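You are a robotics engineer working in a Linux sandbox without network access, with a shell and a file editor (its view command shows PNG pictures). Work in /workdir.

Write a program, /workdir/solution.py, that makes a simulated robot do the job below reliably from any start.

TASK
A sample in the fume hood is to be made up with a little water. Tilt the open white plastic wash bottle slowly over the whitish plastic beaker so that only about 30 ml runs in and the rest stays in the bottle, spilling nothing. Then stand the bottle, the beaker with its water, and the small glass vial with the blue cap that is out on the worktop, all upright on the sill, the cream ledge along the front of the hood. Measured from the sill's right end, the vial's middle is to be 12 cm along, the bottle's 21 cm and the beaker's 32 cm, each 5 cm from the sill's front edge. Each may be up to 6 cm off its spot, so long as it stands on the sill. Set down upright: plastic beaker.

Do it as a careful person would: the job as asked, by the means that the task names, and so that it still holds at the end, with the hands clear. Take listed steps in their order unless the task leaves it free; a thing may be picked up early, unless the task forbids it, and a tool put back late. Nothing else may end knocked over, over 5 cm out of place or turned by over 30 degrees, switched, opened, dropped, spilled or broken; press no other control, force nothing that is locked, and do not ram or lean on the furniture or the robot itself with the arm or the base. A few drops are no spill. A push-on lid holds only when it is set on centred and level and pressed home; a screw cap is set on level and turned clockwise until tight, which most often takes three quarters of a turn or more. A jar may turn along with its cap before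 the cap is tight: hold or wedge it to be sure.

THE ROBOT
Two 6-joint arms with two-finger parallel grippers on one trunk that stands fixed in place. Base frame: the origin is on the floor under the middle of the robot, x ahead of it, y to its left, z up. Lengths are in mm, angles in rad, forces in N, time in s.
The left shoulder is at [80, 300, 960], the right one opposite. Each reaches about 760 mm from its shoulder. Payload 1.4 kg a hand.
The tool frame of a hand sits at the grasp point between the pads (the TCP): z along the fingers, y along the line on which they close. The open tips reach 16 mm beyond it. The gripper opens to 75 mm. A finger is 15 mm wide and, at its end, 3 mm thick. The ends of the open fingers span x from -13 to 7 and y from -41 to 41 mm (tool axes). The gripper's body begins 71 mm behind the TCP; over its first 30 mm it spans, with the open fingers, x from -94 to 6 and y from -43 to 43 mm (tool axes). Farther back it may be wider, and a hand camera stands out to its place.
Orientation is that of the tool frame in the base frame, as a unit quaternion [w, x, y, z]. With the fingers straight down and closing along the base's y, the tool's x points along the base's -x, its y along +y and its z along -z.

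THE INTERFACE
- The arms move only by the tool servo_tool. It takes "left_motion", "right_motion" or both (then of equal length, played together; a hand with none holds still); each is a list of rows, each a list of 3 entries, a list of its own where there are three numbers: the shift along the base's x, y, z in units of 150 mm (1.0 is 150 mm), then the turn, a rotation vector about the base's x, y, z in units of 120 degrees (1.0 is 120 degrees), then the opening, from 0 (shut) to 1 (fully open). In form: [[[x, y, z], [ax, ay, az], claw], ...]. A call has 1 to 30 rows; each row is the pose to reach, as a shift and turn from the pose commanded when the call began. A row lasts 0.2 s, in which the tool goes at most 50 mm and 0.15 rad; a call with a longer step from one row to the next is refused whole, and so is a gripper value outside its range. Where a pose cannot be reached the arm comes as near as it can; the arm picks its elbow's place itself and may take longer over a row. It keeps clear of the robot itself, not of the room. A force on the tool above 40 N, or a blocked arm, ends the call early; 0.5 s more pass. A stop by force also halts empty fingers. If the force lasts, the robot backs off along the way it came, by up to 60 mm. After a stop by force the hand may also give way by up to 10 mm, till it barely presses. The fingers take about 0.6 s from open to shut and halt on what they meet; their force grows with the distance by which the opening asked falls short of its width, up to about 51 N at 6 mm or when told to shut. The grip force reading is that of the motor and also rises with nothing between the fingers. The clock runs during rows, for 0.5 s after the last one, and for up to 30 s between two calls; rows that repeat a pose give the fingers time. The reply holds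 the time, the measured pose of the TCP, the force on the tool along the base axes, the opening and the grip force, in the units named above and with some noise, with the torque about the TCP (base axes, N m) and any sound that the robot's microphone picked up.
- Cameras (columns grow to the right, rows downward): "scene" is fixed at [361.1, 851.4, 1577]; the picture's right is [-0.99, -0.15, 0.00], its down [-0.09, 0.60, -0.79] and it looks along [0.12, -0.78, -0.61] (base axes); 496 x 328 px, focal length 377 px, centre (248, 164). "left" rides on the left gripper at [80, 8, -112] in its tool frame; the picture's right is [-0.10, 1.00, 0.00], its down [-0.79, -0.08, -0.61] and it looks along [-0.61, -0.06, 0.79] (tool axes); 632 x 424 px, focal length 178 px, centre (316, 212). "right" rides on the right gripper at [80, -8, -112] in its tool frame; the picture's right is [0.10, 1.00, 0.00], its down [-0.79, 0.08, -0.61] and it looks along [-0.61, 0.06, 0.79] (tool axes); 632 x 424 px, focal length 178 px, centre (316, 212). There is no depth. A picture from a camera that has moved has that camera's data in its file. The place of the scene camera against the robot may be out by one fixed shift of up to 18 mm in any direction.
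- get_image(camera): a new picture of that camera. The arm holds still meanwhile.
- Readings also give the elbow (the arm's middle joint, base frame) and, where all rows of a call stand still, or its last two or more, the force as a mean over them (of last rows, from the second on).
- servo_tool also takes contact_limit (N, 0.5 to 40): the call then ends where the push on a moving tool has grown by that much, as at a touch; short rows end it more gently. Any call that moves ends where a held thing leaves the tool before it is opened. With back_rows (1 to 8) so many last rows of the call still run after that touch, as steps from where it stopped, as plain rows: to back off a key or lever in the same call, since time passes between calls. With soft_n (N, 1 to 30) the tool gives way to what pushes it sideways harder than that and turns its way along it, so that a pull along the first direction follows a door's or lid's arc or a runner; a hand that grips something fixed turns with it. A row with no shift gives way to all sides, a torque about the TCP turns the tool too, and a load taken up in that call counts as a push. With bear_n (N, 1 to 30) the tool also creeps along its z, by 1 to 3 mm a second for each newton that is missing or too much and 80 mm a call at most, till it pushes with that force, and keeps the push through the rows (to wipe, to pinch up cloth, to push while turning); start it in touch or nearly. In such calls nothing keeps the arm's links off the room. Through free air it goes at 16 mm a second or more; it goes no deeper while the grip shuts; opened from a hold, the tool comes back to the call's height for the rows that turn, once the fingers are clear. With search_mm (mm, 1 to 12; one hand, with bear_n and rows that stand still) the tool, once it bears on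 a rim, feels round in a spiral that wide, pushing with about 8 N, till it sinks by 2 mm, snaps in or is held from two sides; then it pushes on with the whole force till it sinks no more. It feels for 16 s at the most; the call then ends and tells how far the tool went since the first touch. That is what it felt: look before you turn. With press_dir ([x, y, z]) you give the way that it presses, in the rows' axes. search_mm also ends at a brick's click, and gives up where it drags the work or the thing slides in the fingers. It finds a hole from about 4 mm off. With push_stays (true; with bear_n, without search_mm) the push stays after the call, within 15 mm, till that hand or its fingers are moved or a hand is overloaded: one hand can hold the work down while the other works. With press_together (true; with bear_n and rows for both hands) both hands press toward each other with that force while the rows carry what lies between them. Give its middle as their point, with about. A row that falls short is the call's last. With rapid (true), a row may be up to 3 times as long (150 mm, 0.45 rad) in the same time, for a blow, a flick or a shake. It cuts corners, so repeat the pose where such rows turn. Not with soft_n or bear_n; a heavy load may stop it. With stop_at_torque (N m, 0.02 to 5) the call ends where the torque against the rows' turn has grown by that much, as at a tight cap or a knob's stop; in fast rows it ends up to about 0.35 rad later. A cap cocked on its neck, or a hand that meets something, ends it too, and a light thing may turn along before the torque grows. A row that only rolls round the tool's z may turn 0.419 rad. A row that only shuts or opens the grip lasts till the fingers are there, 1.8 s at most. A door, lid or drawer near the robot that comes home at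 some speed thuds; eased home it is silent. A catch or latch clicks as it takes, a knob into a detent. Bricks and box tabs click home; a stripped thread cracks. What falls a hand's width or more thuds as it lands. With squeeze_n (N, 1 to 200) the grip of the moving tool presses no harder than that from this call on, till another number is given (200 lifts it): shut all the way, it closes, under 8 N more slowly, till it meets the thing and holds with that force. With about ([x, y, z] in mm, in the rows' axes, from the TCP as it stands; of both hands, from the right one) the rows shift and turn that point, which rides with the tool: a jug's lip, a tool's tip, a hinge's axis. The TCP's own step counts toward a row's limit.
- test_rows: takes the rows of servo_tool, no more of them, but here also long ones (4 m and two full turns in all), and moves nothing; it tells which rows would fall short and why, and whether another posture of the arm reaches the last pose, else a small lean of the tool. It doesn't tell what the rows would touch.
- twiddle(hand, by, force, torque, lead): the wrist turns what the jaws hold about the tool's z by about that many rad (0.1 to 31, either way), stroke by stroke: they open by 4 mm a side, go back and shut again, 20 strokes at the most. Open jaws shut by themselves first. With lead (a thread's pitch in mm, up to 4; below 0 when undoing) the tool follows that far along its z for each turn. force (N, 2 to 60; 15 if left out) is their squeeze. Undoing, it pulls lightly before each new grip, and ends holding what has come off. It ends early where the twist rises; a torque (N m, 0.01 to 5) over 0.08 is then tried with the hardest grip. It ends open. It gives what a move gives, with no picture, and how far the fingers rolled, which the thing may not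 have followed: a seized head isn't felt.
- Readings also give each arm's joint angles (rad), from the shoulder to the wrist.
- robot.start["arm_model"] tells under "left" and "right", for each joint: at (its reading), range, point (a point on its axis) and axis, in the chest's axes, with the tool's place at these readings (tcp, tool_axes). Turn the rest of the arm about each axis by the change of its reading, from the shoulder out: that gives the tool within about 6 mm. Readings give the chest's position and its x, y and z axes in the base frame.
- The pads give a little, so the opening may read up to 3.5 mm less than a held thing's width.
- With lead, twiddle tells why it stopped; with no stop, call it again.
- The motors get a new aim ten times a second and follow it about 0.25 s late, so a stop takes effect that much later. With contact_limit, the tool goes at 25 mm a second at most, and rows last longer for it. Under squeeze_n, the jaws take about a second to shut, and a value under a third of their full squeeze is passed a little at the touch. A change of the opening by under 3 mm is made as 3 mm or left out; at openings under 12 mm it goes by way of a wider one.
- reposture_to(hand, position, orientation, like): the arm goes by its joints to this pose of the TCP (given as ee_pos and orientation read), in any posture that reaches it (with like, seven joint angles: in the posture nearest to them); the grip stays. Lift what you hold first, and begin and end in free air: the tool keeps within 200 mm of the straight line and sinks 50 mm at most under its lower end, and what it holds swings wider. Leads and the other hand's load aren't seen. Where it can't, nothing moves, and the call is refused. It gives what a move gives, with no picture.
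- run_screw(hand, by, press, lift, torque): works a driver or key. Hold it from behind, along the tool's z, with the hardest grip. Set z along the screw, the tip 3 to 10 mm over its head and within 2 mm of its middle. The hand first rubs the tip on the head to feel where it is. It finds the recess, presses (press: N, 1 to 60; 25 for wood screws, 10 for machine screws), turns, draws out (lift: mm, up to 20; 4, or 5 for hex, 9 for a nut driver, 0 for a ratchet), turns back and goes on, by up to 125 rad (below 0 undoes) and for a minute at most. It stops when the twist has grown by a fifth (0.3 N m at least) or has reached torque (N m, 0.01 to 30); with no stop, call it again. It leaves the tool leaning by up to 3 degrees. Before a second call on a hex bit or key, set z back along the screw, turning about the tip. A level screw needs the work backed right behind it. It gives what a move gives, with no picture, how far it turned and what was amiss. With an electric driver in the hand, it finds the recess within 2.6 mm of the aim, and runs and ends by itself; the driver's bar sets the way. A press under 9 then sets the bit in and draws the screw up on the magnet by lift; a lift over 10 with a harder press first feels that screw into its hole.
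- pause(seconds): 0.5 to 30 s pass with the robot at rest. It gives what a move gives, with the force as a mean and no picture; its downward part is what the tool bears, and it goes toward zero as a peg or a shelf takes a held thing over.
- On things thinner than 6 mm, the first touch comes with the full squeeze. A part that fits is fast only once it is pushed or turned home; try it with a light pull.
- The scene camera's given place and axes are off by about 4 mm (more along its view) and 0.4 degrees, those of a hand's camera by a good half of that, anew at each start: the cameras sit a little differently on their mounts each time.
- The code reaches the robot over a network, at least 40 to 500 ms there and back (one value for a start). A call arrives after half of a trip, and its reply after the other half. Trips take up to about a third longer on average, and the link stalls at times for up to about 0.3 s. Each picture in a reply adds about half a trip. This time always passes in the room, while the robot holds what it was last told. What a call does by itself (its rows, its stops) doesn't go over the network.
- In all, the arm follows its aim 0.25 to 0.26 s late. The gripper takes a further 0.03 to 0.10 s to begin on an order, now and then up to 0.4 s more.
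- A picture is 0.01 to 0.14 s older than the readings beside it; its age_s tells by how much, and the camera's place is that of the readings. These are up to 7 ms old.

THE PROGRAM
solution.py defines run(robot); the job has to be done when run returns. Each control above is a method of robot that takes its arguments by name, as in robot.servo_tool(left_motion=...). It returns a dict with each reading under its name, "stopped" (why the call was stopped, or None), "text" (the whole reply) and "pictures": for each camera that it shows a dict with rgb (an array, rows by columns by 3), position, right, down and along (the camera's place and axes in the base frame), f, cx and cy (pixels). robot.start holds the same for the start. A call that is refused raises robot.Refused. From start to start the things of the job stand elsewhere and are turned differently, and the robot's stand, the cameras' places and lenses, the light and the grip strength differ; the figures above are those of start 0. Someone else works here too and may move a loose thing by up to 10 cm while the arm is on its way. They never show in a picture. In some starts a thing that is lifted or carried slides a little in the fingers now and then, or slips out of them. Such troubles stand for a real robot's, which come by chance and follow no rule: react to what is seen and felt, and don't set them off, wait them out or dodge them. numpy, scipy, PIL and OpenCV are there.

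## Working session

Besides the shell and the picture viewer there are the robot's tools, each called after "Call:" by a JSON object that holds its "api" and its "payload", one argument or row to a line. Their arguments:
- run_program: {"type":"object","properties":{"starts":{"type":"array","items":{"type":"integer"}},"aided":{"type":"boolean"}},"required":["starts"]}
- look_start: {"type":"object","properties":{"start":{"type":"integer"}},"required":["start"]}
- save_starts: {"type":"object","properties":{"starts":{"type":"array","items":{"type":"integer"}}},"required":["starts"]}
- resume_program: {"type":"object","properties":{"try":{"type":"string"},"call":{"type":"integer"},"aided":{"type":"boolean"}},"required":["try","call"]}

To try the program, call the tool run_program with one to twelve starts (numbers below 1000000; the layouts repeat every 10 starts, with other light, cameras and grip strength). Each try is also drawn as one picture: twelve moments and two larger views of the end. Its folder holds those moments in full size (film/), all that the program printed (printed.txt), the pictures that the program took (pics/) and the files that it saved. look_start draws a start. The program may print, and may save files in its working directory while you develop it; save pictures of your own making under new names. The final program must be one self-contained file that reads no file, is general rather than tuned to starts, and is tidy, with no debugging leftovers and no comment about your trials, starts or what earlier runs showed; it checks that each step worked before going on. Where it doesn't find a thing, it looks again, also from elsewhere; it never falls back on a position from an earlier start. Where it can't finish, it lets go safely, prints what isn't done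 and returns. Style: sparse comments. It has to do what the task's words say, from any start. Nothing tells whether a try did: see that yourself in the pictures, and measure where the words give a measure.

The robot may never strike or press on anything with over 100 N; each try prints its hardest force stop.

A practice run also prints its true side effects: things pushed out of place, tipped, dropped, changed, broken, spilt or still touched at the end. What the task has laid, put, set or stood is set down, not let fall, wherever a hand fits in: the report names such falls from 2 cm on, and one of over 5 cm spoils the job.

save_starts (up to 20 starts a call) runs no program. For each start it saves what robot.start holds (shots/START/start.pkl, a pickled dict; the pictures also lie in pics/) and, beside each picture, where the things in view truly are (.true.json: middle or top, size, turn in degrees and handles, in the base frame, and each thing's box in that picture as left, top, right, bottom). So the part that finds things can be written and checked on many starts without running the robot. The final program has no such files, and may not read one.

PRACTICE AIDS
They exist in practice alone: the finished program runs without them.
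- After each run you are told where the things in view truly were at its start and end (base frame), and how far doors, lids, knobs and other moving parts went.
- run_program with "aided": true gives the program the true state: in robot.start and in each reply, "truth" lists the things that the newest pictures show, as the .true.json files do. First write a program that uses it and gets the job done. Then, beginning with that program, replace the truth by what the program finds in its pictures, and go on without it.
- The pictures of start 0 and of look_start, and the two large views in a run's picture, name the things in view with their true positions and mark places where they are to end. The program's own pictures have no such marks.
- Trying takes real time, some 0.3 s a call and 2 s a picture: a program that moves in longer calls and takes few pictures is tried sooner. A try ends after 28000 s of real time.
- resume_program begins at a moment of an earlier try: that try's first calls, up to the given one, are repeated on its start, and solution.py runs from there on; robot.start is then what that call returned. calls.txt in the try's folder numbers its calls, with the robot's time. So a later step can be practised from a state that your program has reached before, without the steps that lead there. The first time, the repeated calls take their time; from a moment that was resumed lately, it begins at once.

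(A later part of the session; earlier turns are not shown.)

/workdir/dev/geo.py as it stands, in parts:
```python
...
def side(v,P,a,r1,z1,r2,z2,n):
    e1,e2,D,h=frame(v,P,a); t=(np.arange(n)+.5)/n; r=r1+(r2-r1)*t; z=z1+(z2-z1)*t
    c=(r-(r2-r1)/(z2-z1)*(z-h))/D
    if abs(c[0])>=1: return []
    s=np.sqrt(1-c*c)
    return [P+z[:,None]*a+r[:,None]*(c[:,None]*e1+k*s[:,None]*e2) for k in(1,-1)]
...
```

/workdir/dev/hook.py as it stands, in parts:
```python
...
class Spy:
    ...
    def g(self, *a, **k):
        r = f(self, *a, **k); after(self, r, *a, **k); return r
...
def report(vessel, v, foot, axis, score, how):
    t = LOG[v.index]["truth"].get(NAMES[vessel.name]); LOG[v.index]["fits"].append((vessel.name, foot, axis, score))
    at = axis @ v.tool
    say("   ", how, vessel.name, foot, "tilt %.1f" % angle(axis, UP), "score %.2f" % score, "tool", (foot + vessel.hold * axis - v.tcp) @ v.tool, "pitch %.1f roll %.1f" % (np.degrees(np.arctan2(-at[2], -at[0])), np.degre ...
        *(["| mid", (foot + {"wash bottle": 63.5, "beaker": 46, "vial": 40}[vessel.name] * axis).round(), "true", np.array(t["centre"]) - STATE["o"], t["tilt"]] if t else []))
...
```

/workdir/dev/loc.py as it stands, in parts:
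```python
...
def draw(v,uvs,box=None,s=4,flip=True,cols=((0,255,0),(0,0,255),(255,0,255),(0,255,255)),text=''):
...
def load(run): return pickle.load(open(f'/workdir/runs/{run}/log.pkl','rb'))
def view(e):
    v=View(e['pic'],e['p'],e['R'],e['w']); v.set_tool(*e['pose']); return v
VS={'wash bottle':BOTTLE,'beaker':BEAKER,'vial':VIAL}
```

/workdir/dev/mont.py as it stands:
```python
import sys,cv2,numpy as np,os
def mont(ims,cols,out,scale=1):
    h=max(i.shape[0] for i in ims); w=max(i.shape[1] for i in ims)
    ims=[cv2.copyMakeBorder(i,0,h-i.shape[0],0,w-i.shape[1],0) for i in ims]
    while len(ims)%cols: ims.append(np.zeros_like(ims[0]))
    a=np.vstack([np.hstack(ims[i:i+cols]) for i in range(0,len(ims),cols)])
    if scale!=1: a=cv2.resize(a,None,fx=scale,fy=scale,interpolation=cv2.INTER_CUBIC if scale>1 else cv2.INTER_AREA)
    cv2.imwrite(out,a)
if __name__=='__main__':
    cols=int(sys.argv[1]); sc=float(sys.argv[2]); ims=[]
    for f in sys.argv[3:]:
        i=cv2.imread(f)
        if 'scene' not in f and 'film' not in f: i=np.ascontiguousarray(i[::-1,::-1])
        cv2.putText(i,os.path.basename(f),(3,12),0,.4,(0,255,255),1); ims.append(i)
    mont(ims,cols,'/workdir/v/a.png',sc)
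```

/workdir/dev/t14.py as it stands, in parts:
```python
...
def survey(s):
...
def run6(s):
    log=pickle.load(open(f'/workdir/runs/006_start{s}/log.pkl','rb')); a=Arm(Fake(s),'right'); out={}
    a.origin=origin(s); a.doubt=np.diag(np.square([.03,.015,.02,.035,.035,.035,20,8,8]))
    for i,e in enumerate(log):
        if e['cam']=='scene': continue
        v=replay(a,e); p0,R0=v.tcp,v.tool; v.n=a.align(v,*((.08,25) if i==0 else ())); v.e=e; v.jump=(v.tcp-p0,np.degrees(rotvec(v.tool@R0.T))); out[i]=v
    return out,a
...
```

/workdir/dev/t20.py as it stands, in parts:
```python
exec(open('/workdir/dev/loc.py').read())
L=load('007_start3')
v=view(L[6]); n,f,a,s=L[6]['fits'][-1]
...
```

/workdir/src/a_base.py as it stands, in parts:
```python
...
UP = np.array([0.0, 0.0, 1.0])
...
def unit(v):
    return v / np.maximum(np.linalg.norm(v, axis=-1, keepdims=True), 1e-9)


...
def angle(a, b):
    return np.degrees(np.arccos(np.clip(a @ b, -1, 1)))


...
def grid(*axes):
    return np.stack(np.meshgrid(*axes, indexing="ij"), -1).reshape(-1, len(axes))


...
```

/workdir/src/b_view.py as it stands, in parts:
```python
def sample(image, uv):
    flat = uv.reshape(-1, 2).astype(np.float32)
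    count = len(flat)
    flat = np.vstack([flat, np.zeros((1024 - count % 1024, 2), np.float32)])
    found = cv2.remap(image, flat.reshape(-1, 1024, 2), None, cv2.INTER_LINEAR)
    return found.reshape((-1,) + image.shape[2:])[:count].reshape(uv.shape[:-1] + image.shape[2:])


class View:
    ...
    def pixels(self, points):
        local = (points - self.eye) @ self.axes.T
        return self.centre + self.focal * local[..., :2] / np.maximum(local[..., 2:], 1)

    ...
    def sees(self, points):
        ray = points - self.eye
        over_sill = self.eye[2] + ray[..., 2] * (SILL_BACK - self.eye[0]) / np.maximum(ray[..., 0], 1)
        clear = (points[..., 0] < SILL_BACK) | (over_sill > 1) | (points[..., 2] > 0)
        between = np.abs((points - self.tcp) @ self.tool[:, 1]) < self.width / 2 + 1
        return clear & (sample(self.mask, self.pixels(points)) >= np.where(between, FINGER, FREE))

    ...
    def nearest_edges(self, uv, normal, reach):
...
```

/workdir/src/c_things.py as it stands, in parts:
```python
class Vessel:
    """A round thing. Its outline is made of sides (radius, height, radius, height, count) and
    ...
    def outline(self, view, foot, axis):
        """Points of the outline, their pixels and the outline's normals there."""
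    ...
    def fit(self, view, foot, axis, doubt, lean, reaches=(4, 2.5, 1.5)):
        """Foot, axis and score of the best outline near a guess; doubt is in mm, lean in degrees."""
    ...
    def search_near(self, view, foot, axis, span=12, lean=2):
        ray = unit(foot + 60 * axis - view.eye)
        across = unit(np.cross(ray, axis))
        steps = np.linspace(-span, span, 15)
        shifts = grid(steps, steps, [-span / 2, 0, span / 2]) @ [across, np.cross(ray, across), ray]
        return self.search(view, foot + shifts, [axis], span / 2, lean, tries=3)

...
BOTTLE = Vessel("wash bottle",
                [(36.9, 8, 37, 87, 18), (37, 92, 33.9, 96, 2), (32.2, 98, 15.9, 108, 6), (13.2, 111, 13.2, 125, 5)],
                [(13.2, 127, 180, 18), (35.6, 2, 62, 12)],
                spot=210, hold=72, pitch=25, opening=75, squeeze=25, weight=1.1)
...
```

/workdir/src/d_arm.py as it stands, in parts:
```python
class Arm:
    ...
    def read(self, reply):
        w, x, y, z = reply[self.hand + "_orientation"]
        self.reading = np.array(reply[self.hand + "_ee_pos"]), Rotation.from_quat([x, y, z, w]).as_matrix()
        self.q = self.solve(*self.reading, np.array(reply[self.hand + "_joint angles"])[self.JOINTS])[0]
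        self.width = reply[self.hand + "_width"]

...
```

View /workdir/v/a.png

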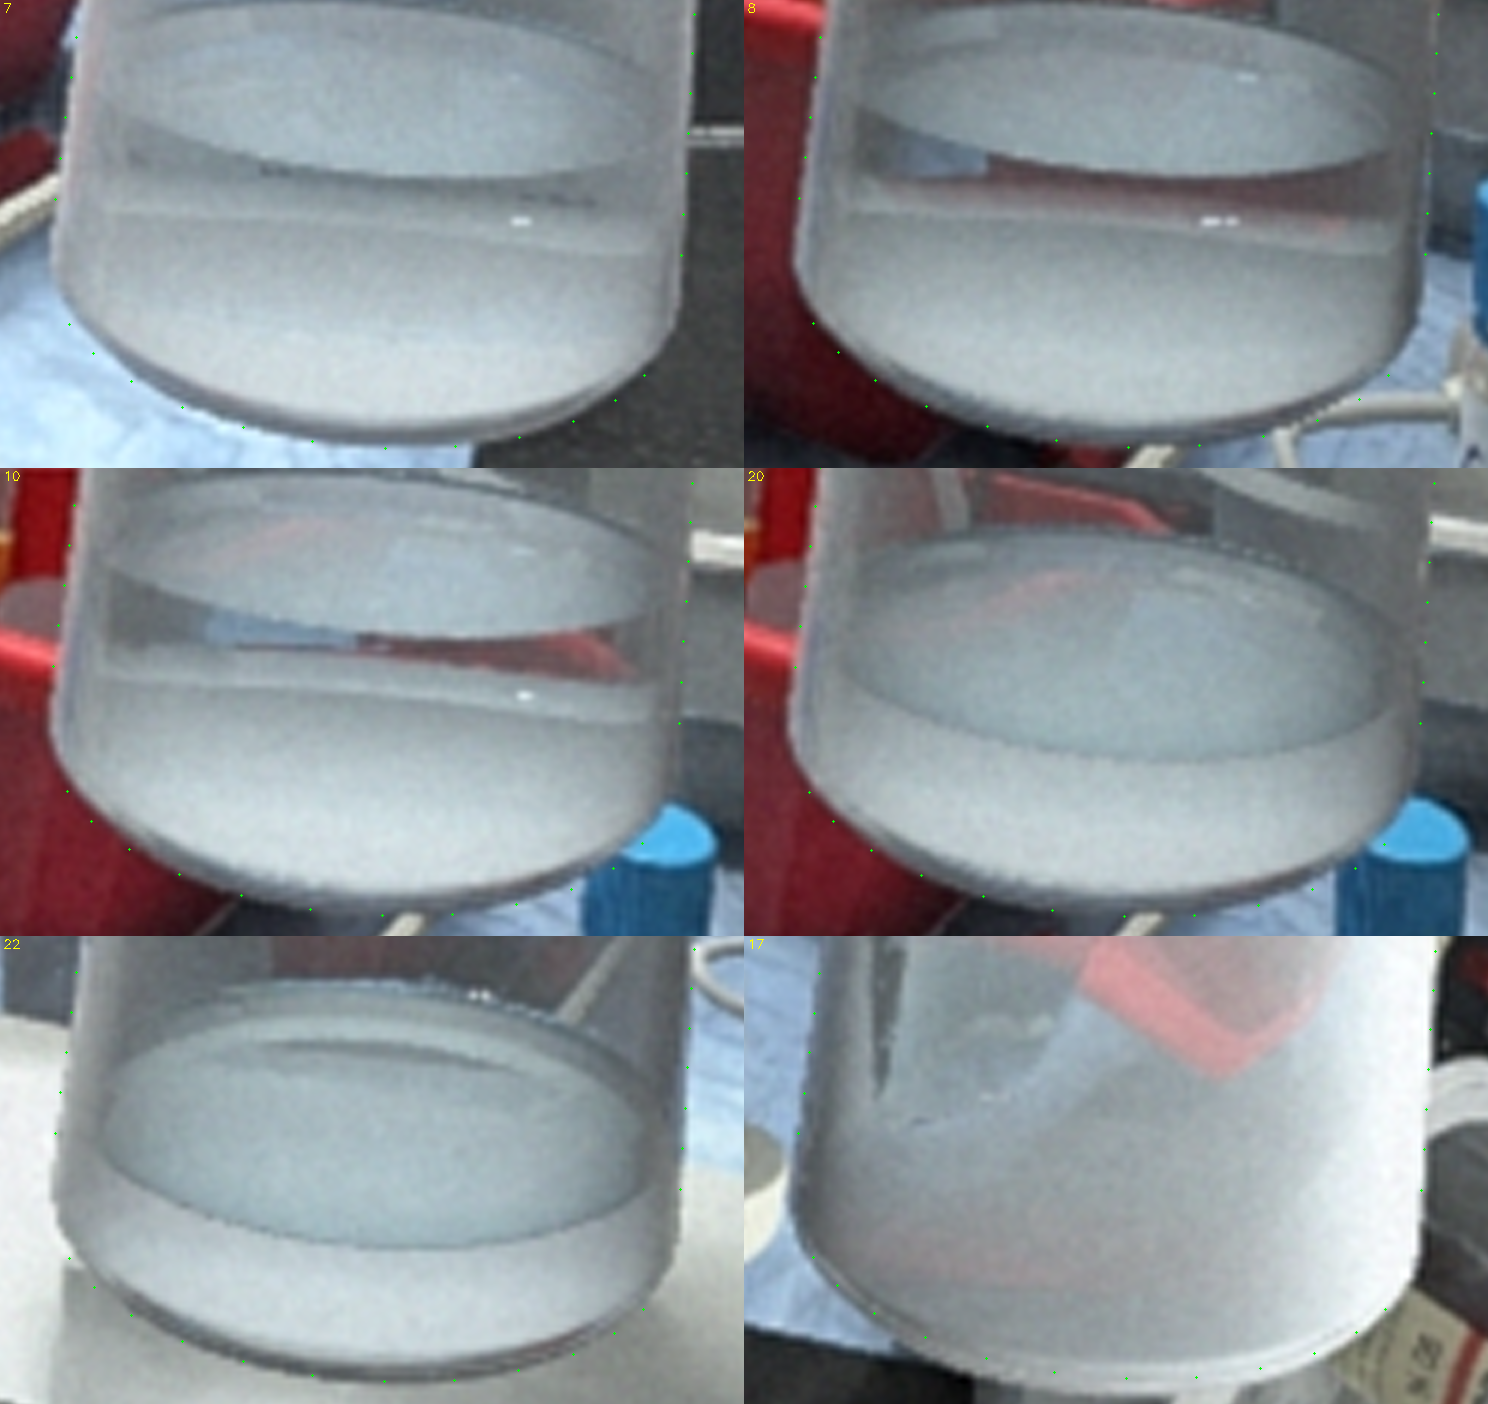

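```bash
cd /workdir; cat dev/t14.py; cat > dev/t21.py <<'E'
exec(open('/workdir/dev/loc.py').read())
L=load('007_start3')
def top(v,z=0,s=2):
    x=np.arange(200,-20,-1/s); y=np.arange(480,0,-1/s)
    P=grid(x,y,[z]); im=sample(v.rgb,v.pixels(P)).reshape(len(x),len(y),3)[...,::-1].copy()
    for yy in range(0,480,50): cv2.line(im,(int((480-yy)*s),int(190*s)),(int((480-yy)*s),int(220*s)),(0,255,0),1); cv2.putText(im,str(yy),(int((480-yy)*s),int(215*s)),0,.4,(0,255,255),1)
    return im
mont([top(view(L[i]),3,1.5) for i in (0,2,11,25,26,35)],2,'/workdir/v/a.png')
E
python3 dev/t21.py
```

```text
from loc import *
def survey(s):
    log=pickle.load(open(f'/workdir/runs/005_start{s}/log.pkl','rb')); rb=Fake(s); A={h:Arm(rb,h) for h in('left','right')}; out={}
    for i,e in enumerate(log):
        if e['cam']=='scene': continue
        a=A[e['cam']]
        if i==0:
            a.origin=np.array([450,-200,900.]); v=replay(a,e); n=a.align(v,.08,100); y=sill_end(v); a.correct(v,np.zeros((1,3)),np.array([[0,1.,0]]),[-y],[4])
        elif i==1:
            a.origin=origin(s); a.doubt=np.diag(np.square([.03,.015,.02,.035,.035,.035,20,8,8])); v=replay(a,e); n=a.align(v,.08,25)
        else: v=replay(a,e); n=a.align(v)
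        v.n=n; out[e['cam'][0]+e['tag'][0]]=v
    return out,A
def run6(s):
    log=pickle.load(open(f'/workdir/runs/006_start{s}/log.pkl','rb')); a=Arm(Fake(s),'right'); out={}
    a.origin=origin(s); a.doubt=np.diag(np.square([.03,.015,.02,.035,.035,.035,20,8,8]))
    for i,e in enumerate(log):
        if e['cam']=='scene': continue
        v=replay(a,e); p0,R0=v.tcp,v.tool; v.n=a.align(v,*((.08,25) if i==0 else ())); v.e=e; v.jump=(v.tcp-p0,np.degrees(rotvec(v.tool@R0.T))); out[i]=v
    return out,a
if __name__=='__main__':
  b=unit(np.array([-.035,.125,1]))
  for s in range(1,11):
    V,A=survey(s); o=[]
    for t in ('rm','ro','lm','ln'):
        P,a,sc=BEAKER.search_near(V[t],truth(s)['beaker']+5*UP,b,18,5); o.append('%s%d %s %.2f'%(t,V[t].n,(P-truth(s)['beaker']).round().astype(int),sc))
    print(s,*o,np.degrees(A['right'].errors),A['right'].origin-origin(s))
  for s in (0,3):
    V,a=run6(s)
    for i in (0,1,2,4,5,6,10,11,12,18,31,35,36,40,45,46,48): print(s,V[i].e['tag'],V[i].n,*V[i].jump)
```

View /workdir/v/a.png

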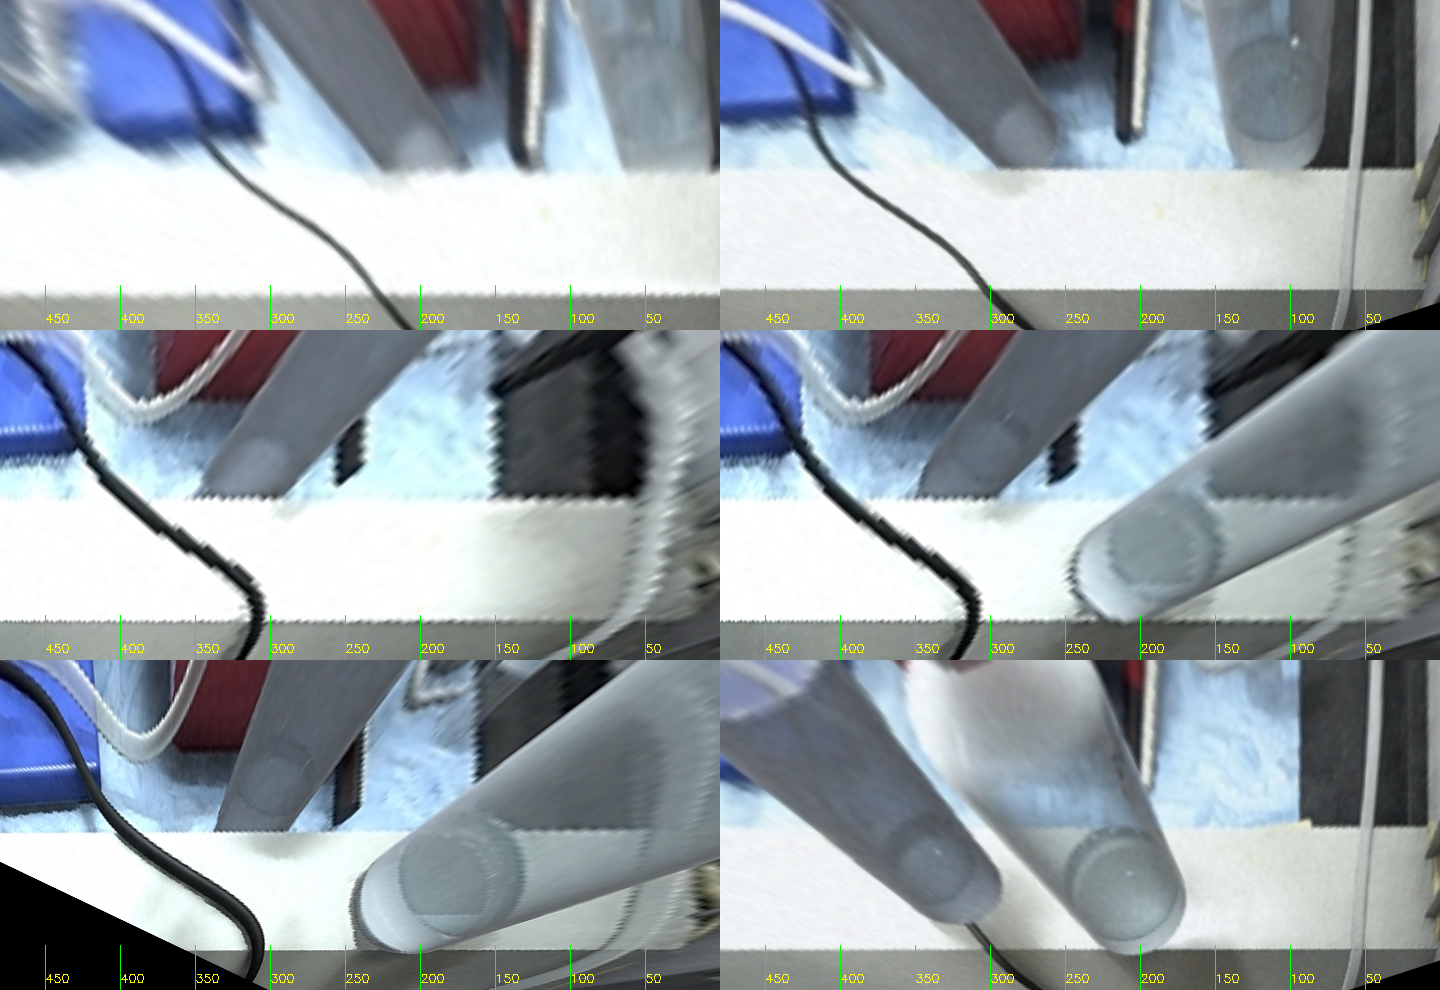

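```bash
cd /workdir/dev; cat > t22.py <<'E'
from t14 import *
def top(v,z=0,s=2):
    x=np.arange(110,-10,-1/s); y=np.arange(440,0,-1/s)
    P=grid(x,y,[z]); im=sample(v.rgb,v.pixels(P)).reshape(len(x),len(y),3)[...,::-1].copy()
    for yy in range(0,440,50): cv2.line(im,(int((440-yy)*s),int(105*s)),(int((440-yy)*s),int(120*s)),(0,255,0),1); cv2.putText(im,str(yy),(int((440-yy)*s),int(118*s)),0,.35,(0,255,255),1)
    for y0,r in((283,30),(195,37),(112,14)): cv2.circle(im,(int((440-y0)*s),int((110-55)*s)),int(r*s),(0,0,255),1)
    return im
ims=[]
for s in range(1,11):
    V,A=survey(s)
    ims+=[top(V[k],3,1) for k in ('rm','lm','ln')]
mont(ims,3,'/workdir/v/a.png')
E
python3 t22.py
```

```text
(no output)
```

View /workdir/v/a.png

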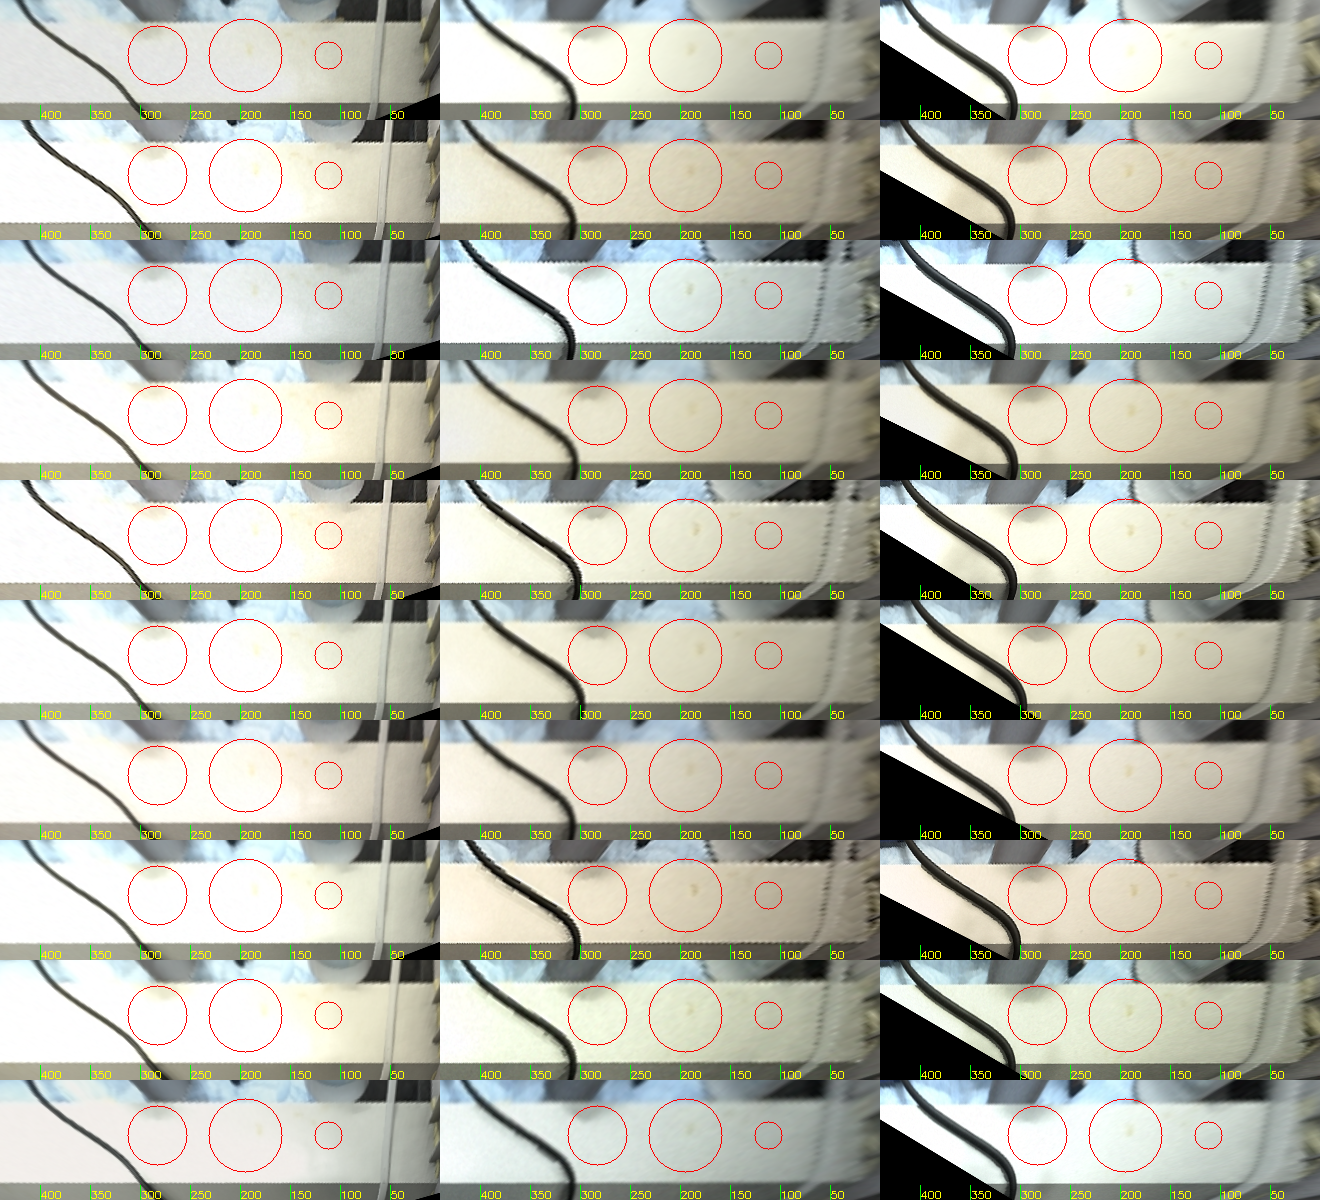

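```bash
cd /workdir
cat > dev/t23.py <<'E'
exec(open('/workdir/dev/loc.py').read())
L=load('007_start3')
def profile(v,uv,nrm,steps): return sample(v.smooth,uv[:,None]+steps[:,None]*nrm[:,None]).mean(-1)
T=Vessel('b',[(37,12,37,86,30),(13.2,112,13.2,125,6)],[(13.2,127,180,24)],0,72,25,75,25,1)
ims=[]
for i in (5,6,23,24):
    v=view(L[i]); n,f,a,s=L[i]['fits'][-1]
    if i==23: g=L[7]; v7=view(g); f=v.tcp+v.tool@((g['fits'][-1][1]-v7.tcp)@v7.tool); a=v.tool@(g['fits'][-1][2]@v7.tool); print('tilt of frozen',angle(a,UP))
    f,a,s=T.fit(v,f+60*(a-UP),UP,3,0.01,(3,2,1.5,1.5))
    print(i,f,s,(f+72*a-v.tcp)@v.tool)
    # unwrap: front of bottle, angle vs height at r=35
    fr=unit((v.eye-f)*[1,1,0]); 
    th=np.radians(np.linspace(-80,80,321)); z=np.arange(30,-6,-.125)
    out=np.cos(th)[:,None]*fr+np.sin(th)[:,None]*np.cross(UP,fr)
    for r in (34,35.5):
        P=f+r*out[None]+z[:,None,None]*UP
        im=sample(v.rgb.astype(np.float32),v.pixels(P))[...,::-1].astype(np.uint8).copy()
        for zz in range(0,30,2): cv2.line(im,(0,int((30-zz)*8)),(12 if zz%10==0 else 5,int((30-zz)*8)),(0,255,0),1); cv2.line(im,(158,int((30-zz)*8)),(162,int((30-zz)*8)),(0,255,0),1)
        cv2.putText(im,f'{i} r{r}',(20,12),0,.45,(0,255,255),1)
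        if i in(23,24): ims.append(im)
    # side unwrap
    zs=np.arange(130,-3,-.25); 
    d=np.linalg.norm((v.eye-f)[:2])
    if i in (23,24):
        rs=np.arange(-42,42,.25); c=np.abs(rs)/d
        o=c[:,None]*fr+(np.sign(rs)*np.sqrt(1-c*c))[:,None]*np.cross(UP,fr)
        P=f+np.abs(rs)[None,:,None]*o[None]+zs[:,None,None]*UP
        im=sample(v.rgb.astype(np.float32),v.pixels(P))[...,::-1].astype(np.uint8).copy()
        for r,zz in zip(BOTTLE.r[BOTTLE.side!=0]*BOTTLE.side[BOTTLE.side!=0],BOTTLE.z[BOTTLE.side!=0]): cv2.circle(im,(int((r+42)*4),int((130-zz)*4)),1,(0,255,0),-1)
        ims.append(im)
mont([ims[k] for k in (0,1,2,3,4,5)],3,'/workdir/v/a.png',1.2)
E
python3 dev/t23.py
```

```text
5 [144.6 113.4 -24.4] 0.6577102287131192 [ 3.7 -1.  42.3]
6 [145.  114.7 -23.7] 0.7824338265936936 [-0.2  2.1  1.9]
tilt of frozen 4.959088551820539
23 [ 45.9 210.6   2.4] 0.5713426096901522 [0.3 1.  1.8]
24 [ 43.  208.8  -0.4] 0.8627853506095545 [-1.9 -0.  96.4]
```

View /workdir/v/a.png

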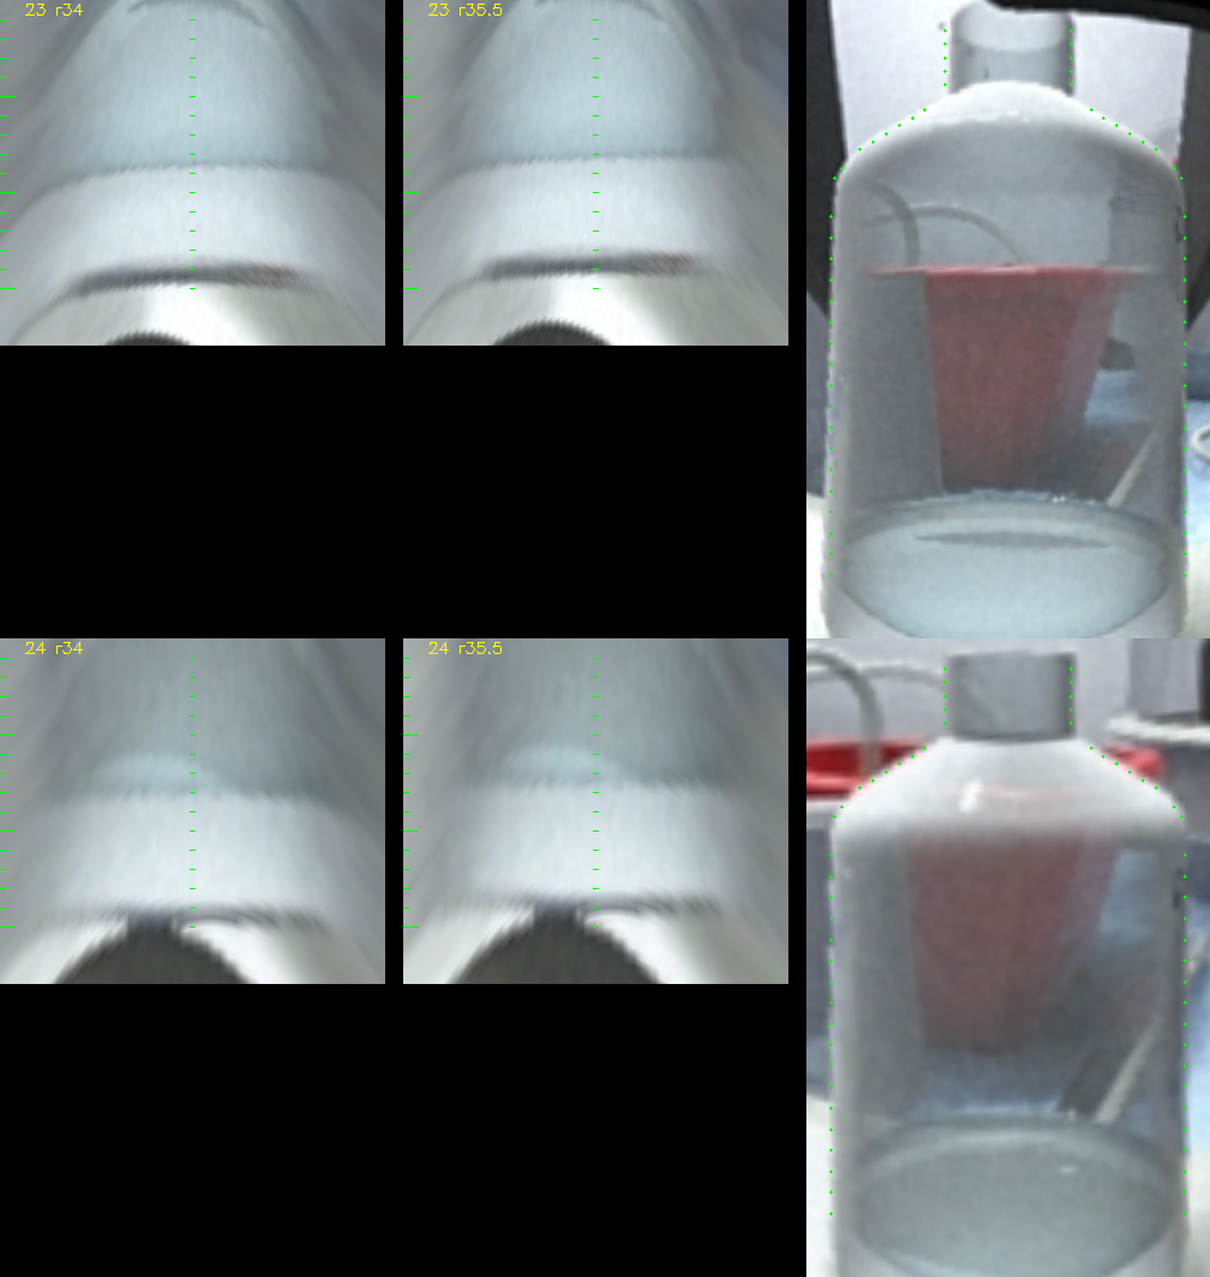

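```bash
cd /workdir; cat > dev/t23.py <<'E'
exec(open('/workdir/dev/loc.py').read())
L=load('007_start3')
T=Vessel('b',[(37,12,37,86,30),(13.2,112,13.2,125,6)],[(13.2,127,180,24)],0,72,25,75,25,1)
ims=[]
v=view(L[7]); n,f,a,s=L[7]['fits'][-1]
g=(f-v.tcp)@v.tool,a@v.tool
acc=[]
for i in (7,8,9,10,18,19,20,21,22,23):
    v=view(L[i]); f,a=v.tcp+v.tool@g[0],v.tool@g[1]
    f2,a2,s=T.fit(v,f,a,3,2,(2,1.5,1.5)); at=a2@v.tool
    print(i,(f2+72*a2-v.tcp)@v.tool,'pitch %.2f roll %.2f'%(np.degrees(np.arctan2(-at[2], -at[0])), np.degrees(at[1])),'%.2f'%s,'tilt %.1f'%angle(a2,UP),L[i]['truth']['wash bottle']['tilt'])
    acc.append(v)
v=acc[0]; v.tensor=np.mean([w.tensor for w in acc],0); f,a=v.tcp+v.tool@g[0],v.tool@g[1]
f,a,s=T.fit(v,f,a,3,2,(2,1.5,1.5)); at=a@v.tool; print((f+72*a-v.tcp)@v.tool,'pitch %.2f roll %.2f'%(np.degrees(np.arctan2(-at[2], -at[0])), np.degrees(at[1])))
g=(f-v.tcp)@v.tool,a@v.tool
for i in (7,10,22):
    v=view(L[i]); f,a=v.tcp+v.tool@g[0],v.tool@g[1]
    fr=unit(np.cross(np.cross(a,v.eye-f),a))
    th=np.radians(np.linspace(-80,80,321)); z=np.arange(30,-6,-.125)
    out=np.cos(th)[:,None]*fr+np.sin(th)[:,None]*np.cross(a,fr)
    for r in (33,34.5,36):
        P=f+r*out[None]+z[:,None,None]*a
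        im=sample(v.rgb.astype(np.float32),v.pixels(P))[...,::-1].astype(np.uint8).copy()
        for zz in range(0,30,2):
            for x in (40,100,160,220,280): cv2.line(im,(x-(4 if zz%10==0 else 1),int((30-zz)*8)),(x+1,int((30-zz)*8)),(0,255,0),1)
        cv2.putText(im,f'{i} r{r}',(20,12),0,.45,(0,255,255),1); ims.append(im)
mont(ims,3,'/workdir/v/a.png',1.2)
E
python3 dev/t23.py
```

```text
7 [0.4 0.8 1.9] pitch 30.00 roll -0.35 0.77 tilt 0.8 1
8 [0.6 0.8 1.8] pitch 30.47 roll -0.24 0.62 tilt 0.2 0
9 [0.4 0.6 1.7] pitch 30.37 roll -0.23 0.64 tilt 0.5 1
10 [0.6 0.7 2.2] pitch 30.85 roll -0.34 0.67 tilt 1.2 0
18 [0.5 0.8 1.9] pitch 30.32 roll -0.14 0.64 tilt 1.1 1
19 [0.6 1.  2. ] pitch 30.96 roll -0.41 0.66 tilt 0.3 1
20 [0.7 1.1 2.2] pitch 30.93 roll -0.44 0.66 tilt 0.1 1
21 [0.8 0.9 2.2] pitch 31.01 roll -0.40 0.75 tilt 2.8 4
22 [1.1 0.8 2.3] pitch 31.32 roll -0.39 0.77 tilt 2.8 4
23 [1.2 1.  2.4] pitch 31.46 roll -0.32 0.78 tilt 3.3 5
[0.6 0.9 2.4] pitch 30.99 roll -0.42
```

View /workdir/v/a.png

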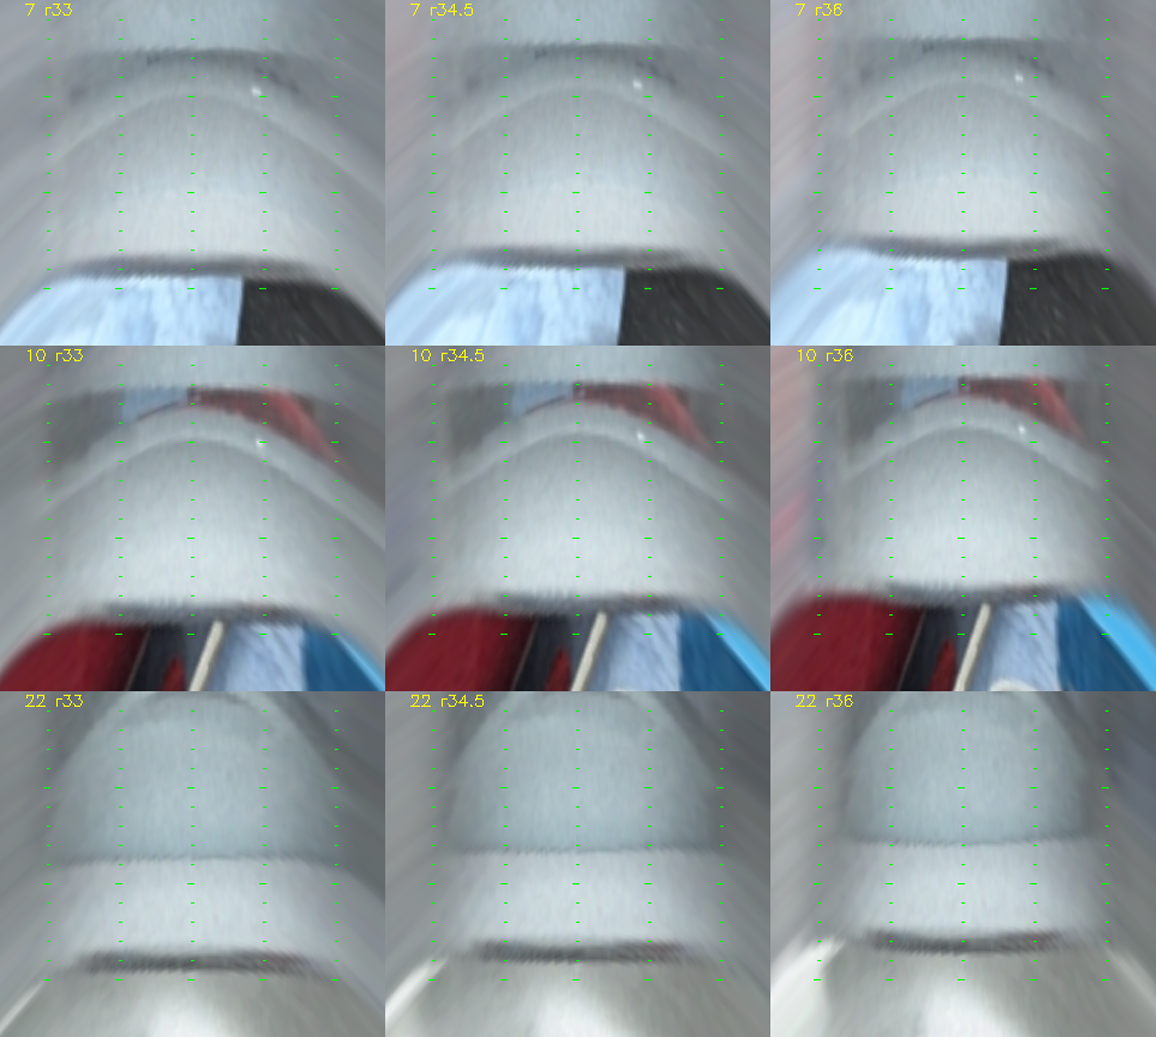

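```bash
cd /workdir/dev; cat > t24.py <<'E'
from t14 import *
def pr(v,f,a,h=72):
    at=a@v.tool; return np.r_[(f+h*a-v.tcp)@v.tool,np.degrees(np.arctan2(-at[2], -at[0])), np.degrees(at[1])]
S=[(37,8,37,87,22)]; N=[(13.2,111,13.2,125,5)]; SH=[(37, 92, 33.9, 96, 2), (32.2, 98, 15.9, 108, 6)]
M={'old':BOTTLE,
 'noring':Vessel('b',S+N+SH,[(13.2,127,180,18)],0,72,25,75,25,1),
 'nosh':Vessel('b',S+N,[(13.2,127,180,18),(33,2.8,45,10)],0,72,25,75,25,1),
 'new':Vessel('b',S+N+SH,[(13.2,127,180,18),(33,2.8,45,10)],0,72,25,75,25,1)}
L=load('007_start3'); sets={'007':[(view(L[i]),L[i]['truth']['wash bottle']['tilt']) for i in (6,7,8,9,10,13,14,17,18,19,20,21,22,23)]}
for s in (0,3):
    V,a=run6(s); print([(i,v.e['tag'],round(v.e['w'])) for i,v in V.items()])
    sets['006_%d'%s]=[(v,v.e['truth']['wash bottle']['tilt'] if isinstance(v.e['truth'],dict) else [t for t in v.e['truth'] if t['name']=='wash bottle'][0]['tilt']) for i,v in V.items() if v.e['w']<74]
pickle.dump(sets,open('/tmp/sets.pkl','wb'))
rng=np.random.default_rng(0)
for k,vs in sets.items():
  for n,m in M.items():
    out=[]
    for v,t in vs:
        a=v.tool@np.array([-np.cos(.5),0,-np.sin(.5)]); f=v.tcp-72*a+rng.normal(0,2,3)
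        f,a,s=m.search_near(v,f,a,10,6); out.append(np.r_[pr(v,f,a),s,angle(a,UP)-t])
    out=np.array(out); print(k,n,'med',np.median(out,0).round(2).tolist(),'sd',out.std(0).round(2).tolist()); print('      ',out[:,3])
E
python3 t24.py
```

```text
[(0, 'mid', 75), (1, 'in110', 75), (2, 'in60', 75), (3, 'in35', 75), (4, 'in-3', 75), (5, 'lift', 71), (6, 'level0', 71), (7, 'level0', 71), (8, 'level0', 71), (9, 'level0', 71), (10, '45', 71), (11, '80', 71), (12, '86', 71), (13, '86', 71), (14, '86', 71), (15, '90', 71), (16, '90', 71), (17, '90', 71), (18, '93', 71), (19, '93', 71), (20, '93', 71), (21, '96', 71), (22, '96', 71), (23, '96', 71), (24, '98', 71), (25, '98', 71), (26, '98', 71), (28, '100', 71), (29, '100', 71), (30, '100', 71), (31, '102', 71), (32, '102', 71), (33, '102', 71), (35, '86', 71), (36, 'level1', 71), (37, 'level1', 71), (38, 'level1', 71), (39, 'level1', 71), (40, 'above', 71), (41, 'down', 71), (42, 'down', 71), (43, 'down', 71), (44, 'down', 71), (45, 'down', 71), (46, 'open', 75), (47, 'out', 75), (48, 'out', 75)]
[(0, 'mid', 75), (1, 'in110', 75), (2, 'in60', 75), (3, 'in35', 75), (4, 'in-3', 75), (5, 'lift', 71), (6, 'level0', 71), (7, 'level0', 71), (8, 'level0', 71), (9, 'level0', 71), (10, '45', 71), (11, '80', 71), (12, '86', 71), (13, '86', 71), (14, '86', 71), (15, '90', 71), (16, '90', 71), (17, '90', 71), (18, '93', 71), (19, '93', 71), (20, '93', 71), (21, '96', 71), (22, '96', 71), (23, '96', 71), (24, '98', 71), (25, '98', 71), (26, '98', 71), (28, '100', 71), (29, '100', 71), (30, '100', 71), (31, '102', 71), (32, '102', 71), (33, '102', 71), (35, '86', 71), (36, 'level1', 71), (37, 'level1', 71), (38, 'level1', 71), (39, 'level1', 71), (40, 'above', 71), (41, 'down', 71), (42, 'down', 71), (43, 'down', 71), (44, 'down', 71),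 (45, 'down', 71), (46, 'open', 75), (47, 'out', 75), (48, 'out', 75)]
007 old med [-0.1, 0.85, 2.65, 31.02, -0.34, 0.66, -0.15] sd [0.92, 0.45, 0.87, 1.49, 0.28, 0.06, 1.07]
       [30.5 29.4 29.2 31.  31.1 31.2 31.1 25.7 31.  31.8 31.4 31.3 30.6 30.6]
007 noring med [1.83, 0.84, 2.23, 31.41, -0.35, 0.69, -0.18] sd [0.82, 0.37, 0.27, 0.86, 0.25, 0.05, 1.25]
       [30.6 30.2 31.8 31.6 31.8 31.2 31.  30.8 32.3 33.5 32.3 32.2 30.8 30.9]
007 nosh med [0.35, 0.85, 2.01, 30.8, -0.3, 0.7, -0.68] sd [0.29, 0.36, 0.21, 0.31, 0.15, 0.05, 0.74]
       [30.8 29.9 30.6 30.5 30.8 30.9 30.7 30.4 30.5 30.8 30.8 30.9 31.1 31.2]
007 new med [0.48, 0.88, 2.71, 31.26, -0.32, 0.7, -0.09] sd [0.91, 0.42, 0.81, 1.03, 0.27, 0.05, 1.23]
       [30.6 30.  31.2 33.3 31.3 31.6 30.2 30.5 32.2 32.  31.5 32.3 30.9 29.3]
006_0 old med [1.04, -0.95, 1.29, 31.5, -0.67, 0.71, 0.36] sd [1.29, 0.54, 1.08, 1.73, 0.24, 0.07, 0.93]
       [30.5 28.2 32.6 30.8 32.4 27.1 30.7 26.5 31.  31.  30.5 31.7 31.6 31.1 31.  31.1 29.4 31.5 30.3 31.2 28.  31.1 31.6 31.5 31.5 31.6 31.4 31.5 32.2 33.8 33.1 33.9 33.
 33.3 33.  33.3 32.9 33.8 33.7]
006_0 noring med [2.16, -1.01, 0.27, 32.02, -0.68, 0.75, 0.06] sd [1.22, 0.37, 1.02, 1.05, 0.16, 0.04, 1.24]
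       [31.  32.8 32.7 32.7 32.8 30.4 31.5 31.6 31.7 31.6 32.1 32.1 32.1 30.4 31.9 31.7 32.1 31.9 32.  31.8 31.9 32.  32.  31.8 32.  32.1 32.  31.9 32.  34.6 34.3 34.2 34.2
 33.7 33.6 34.  33.5 33.1 34.4]
006_0 nosh med [1.0, -0.93, 0.27, 31.16, -0.59, 0.75, 0.34] sd [1.23, 0.25, 0.67, 1.22, 0.19, 0.05, 0.86]
       [30.9 32.4 32.4 32.4 32.2 29.1 30.9 30.9 31.  30.7 31.2 31.2 31.4 31.1 31.1 31.1 31.1 31.  31.  30.7 30.9 30.7 30.8 30.8 30.9 31.2 30.9 31.2 31.5 33.5 33.6 33.  33.9
 33.9 33.1 33.7 34.3 33.1 33.7]
006_0 new med [1.24, -0.96, 0.73, 32.4, -0.64, 0.74, -0.14] sd [1.34, 0.28, 0.57, 1.38, 0.11, 0.04, 1.29]
       [30.9 32.5 32.7 32.7 32.7 30.  30.7 32.4 31.  32.1 31.5 31.4 31.4 31.2 31.2 31.  31.2 32.8 31.2 32.6 31.  32.5 31.  32.6 32.7 31.4 31.3 31.2 31.2 34.1 34.2 34.1 34.
 34.5 34.4 34.6 34.8 34.7 34.8]
006_3 old med [8.51, 0.62, 1.42, 28.46, -0.97, 0.69, -0.41] sd [1.22, 0.43, 1.17, 1.42, 0.32, 0.05, 1.17]
       [27.5 30.2 29.4 30.  29.6 23.9 26.6 29.8 28.5 28.5 30.7 27.3 27.4 28.9 28.5 26.8 28.6 27.4 29.5 29.  29.  27.  29.1 27.6 27.5 29.  27.6 27.3 32.1 29.3 28.7 29.2 29.2
 27.2 26.9 27.3 28.1 26.7 27.3]
006_3 noring med [9.54, 0.58, 1.26, 29.19, -0.86, 0.71, -0.52] sd [1.41, 0.41, 1.4, 1.48, 0.35, 0.04, 1.47]
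       [26.8 29.6 29.5 30.8 29.5 26.9 27.1 31.  31.  31.1 27.9 27.9 31.3 30.6 28.3 29.  27.7 27.9 27.7 27.6 28.2 27.5 29.4 31.9 29.9 27.2 27.7 29.2 31.9 29.6 29.6 30.9 29.7
 31.1 30.9 29.  27.5 28.7 29. ]
006_3 nosh med [9.65, 0.69, 0.14, 27.58, -1.14, 0.75, -0.18] sd [1.69, 0.46, 1.82, 1.32, 0.34, 0.06, 1.05]
       [28.  29.9 27.6 29.1 28.3 27.1 26.6 26.9 27.  27.  27.1 29.3 27.1 32.1 26.7 26.7 26.9 26.9 27.1 26.9 28.2 27.5 28.4 27.2 27.2 27.8 28.7 32.1 27.6 29.1 29.8 30.  27.6
 27.7 27.5 28.1 28.  27.4 27.6]
006_3 new med [9.85, 0.63, 0.31, 28.17, -1.09, 0.72, -0.38] sd [1.81, 0.47, 1.74, 1.25, 0.39, 0.06, 1.13]
       [27.6 29.6 30.7 28.4 28.2 27.3 27.9 27.7 26.8 30.  27.4 27.4 27.2 28.  28.8 29.2 28.3 27.  28.3 27.  28.2 32.1 29.3 28.  31.3 26.7 28.9 28.5 26.8 28.2 28.2 29.8 28.6
 27.4 27.7 27.5 30.1 27.3 27.5]
```

```bash
cd /workdir/dev; cat > t25.py <<'E'
from loc import *
sets=pickle.load(open('/tmp/sets.pkl','rb')) if False else None
from t14 import run6
S=[(37,8,37,87,22)]; N=[(13.2,111,13.2,125,5)]
m=Vessel('b',S+N,[(13.2,127,180,18),(33,2.8,45,10)],0,72,25,75,25,1)
L=load('007_start3'); vs=[view(L[i]) for i in (6,7,8,9,10,18,19,20,21,22,23)]
P=[]
for v in vs:
    a=v.tool@np.array([-np.cos(.53),0,-np.sin(.53)]); f=v.tcp+v.tool@[.3,.8,2]-72*a
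    P.append((v,*m.fit(v,f,a,2,1,(2,1.5,1.5))[:2]))
for i in (4,5,24):
    v=view(L[i]); P.append((v,*m.fit(v,L[i]['fits'][-1][1],UP,3,.1)[:2]))
V,_=run6(0)
for i in (5,6,7,8,9,36,37,38,39,40):
    v=V[i]; a=v.tool@np.array([-np.cos(.56),0,-np.sin(.56)]); f=v.tcp+v.tool@[1,-1,0]-72*a
    P.append((v,*m.search_near(v,f,a,6,3)[:2]))
def shape(x):
    return [(37,88,x[0],93,2),(x[0],93,x[1],97,2),(x[1],97,x[2],102,3),(x[2],102,x[3],108,3)]
x=np.array([36.2,33,25.5,15.9])
for reach in (3,2,1.5,1.5):
    sh=Vessel('s',shape(x),[],0,0,0,0,0,0); obs=[]
    for v,f,a in P:
        p,uv,n=sh.outline(v,f,a); fo,w=v.nearest_edges(uv,n,reach); obs.append((fo,n,w*v.sees(p)))
    def err(x):
        sh=Vessel('s',shape(x),[],0,0,0,0,0,0)
        return np.concatenate([((sh.outline(v,f,a)[1]-fo)*n).sum(1)*w for (v,f,a),(fo,n,w) in zip(P,obs)])
    r=least_squares(err,x,loss='cauchy',f_scale=.5); x=r.x; print(x.round(2).tolist(),np.abs(r.fun).mean())
print(np.array([np.median(e) for e in (r.fun.reshape(len(P),-1)*sh.side).T]).round(2).tolist())
# residual of sides, neck, rings
for nm,mm in (('side',Vessel('s',S,[],0,0,0,0,0,0)),('neck',Vessel('s',N,[],0,0,0,0,0,0))):
    R=[]
    for v,f,a in P:
        p,uv,n=mm.outline(v,f,a); fo,w=v.nearest_edges(uv,n,1.5); c=v.pixels(f+mm.z[:,None]*a); o=np.sign(((uv-c)*n).sum(1)); R.append(np.where(w>.5,((fo-uv)*n).sum(1)*o,np.nan))
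    print(nm,np.nanmedian(np.array(R).reshape(len(P),-1,2),(0,2)).round(2).tolist())
sh=Vessel('s',shape(x)+S+N,[(13.2,127,180,18),(33,2.8,45,10)],0,0,0,0,0,0)
mont([draw(v,[sh.outline(v,f,a)[1]],s=k) for (v,f,a),k in ((P[3],4),(P[12],5),(P[13],6))],3,'/workdir/v/a.png')
E
python3 t25.py
```

```text
[36.44, 31.9, 25.64, 15.28] 0.5229078592290333
[36.36, 30.97, 25.95, 14.77] 0.43905169230474955
[36.35, 30.7, 26.55, 14.32] 0.2511692606434578
[36.34, 30.79, 26.55, 15.62] 0.2395422339850866
[0.0, 0.04, 0.0, 0.01, 0.02, -0.6, 0.0, -0.02, 0.0, 0.0, 0.0, -0.3, 0.0, 0.0, 0.0, 0.0, 0.0, 0.0, 0.02, 0.04]
side [-0.05, 0.02, -0.01, -0.05, 0.01, 0.06, -0.07, 0.0, 0.03, -0.16, -0.08, 0.01, 0.01, -0.3, -0.48, -0.29, 0.1, 0.25, 0.1, 0.09, 0.21, 0.01]
neck [0.57, 0.01, -0.03, -0.04, -0.02]
```

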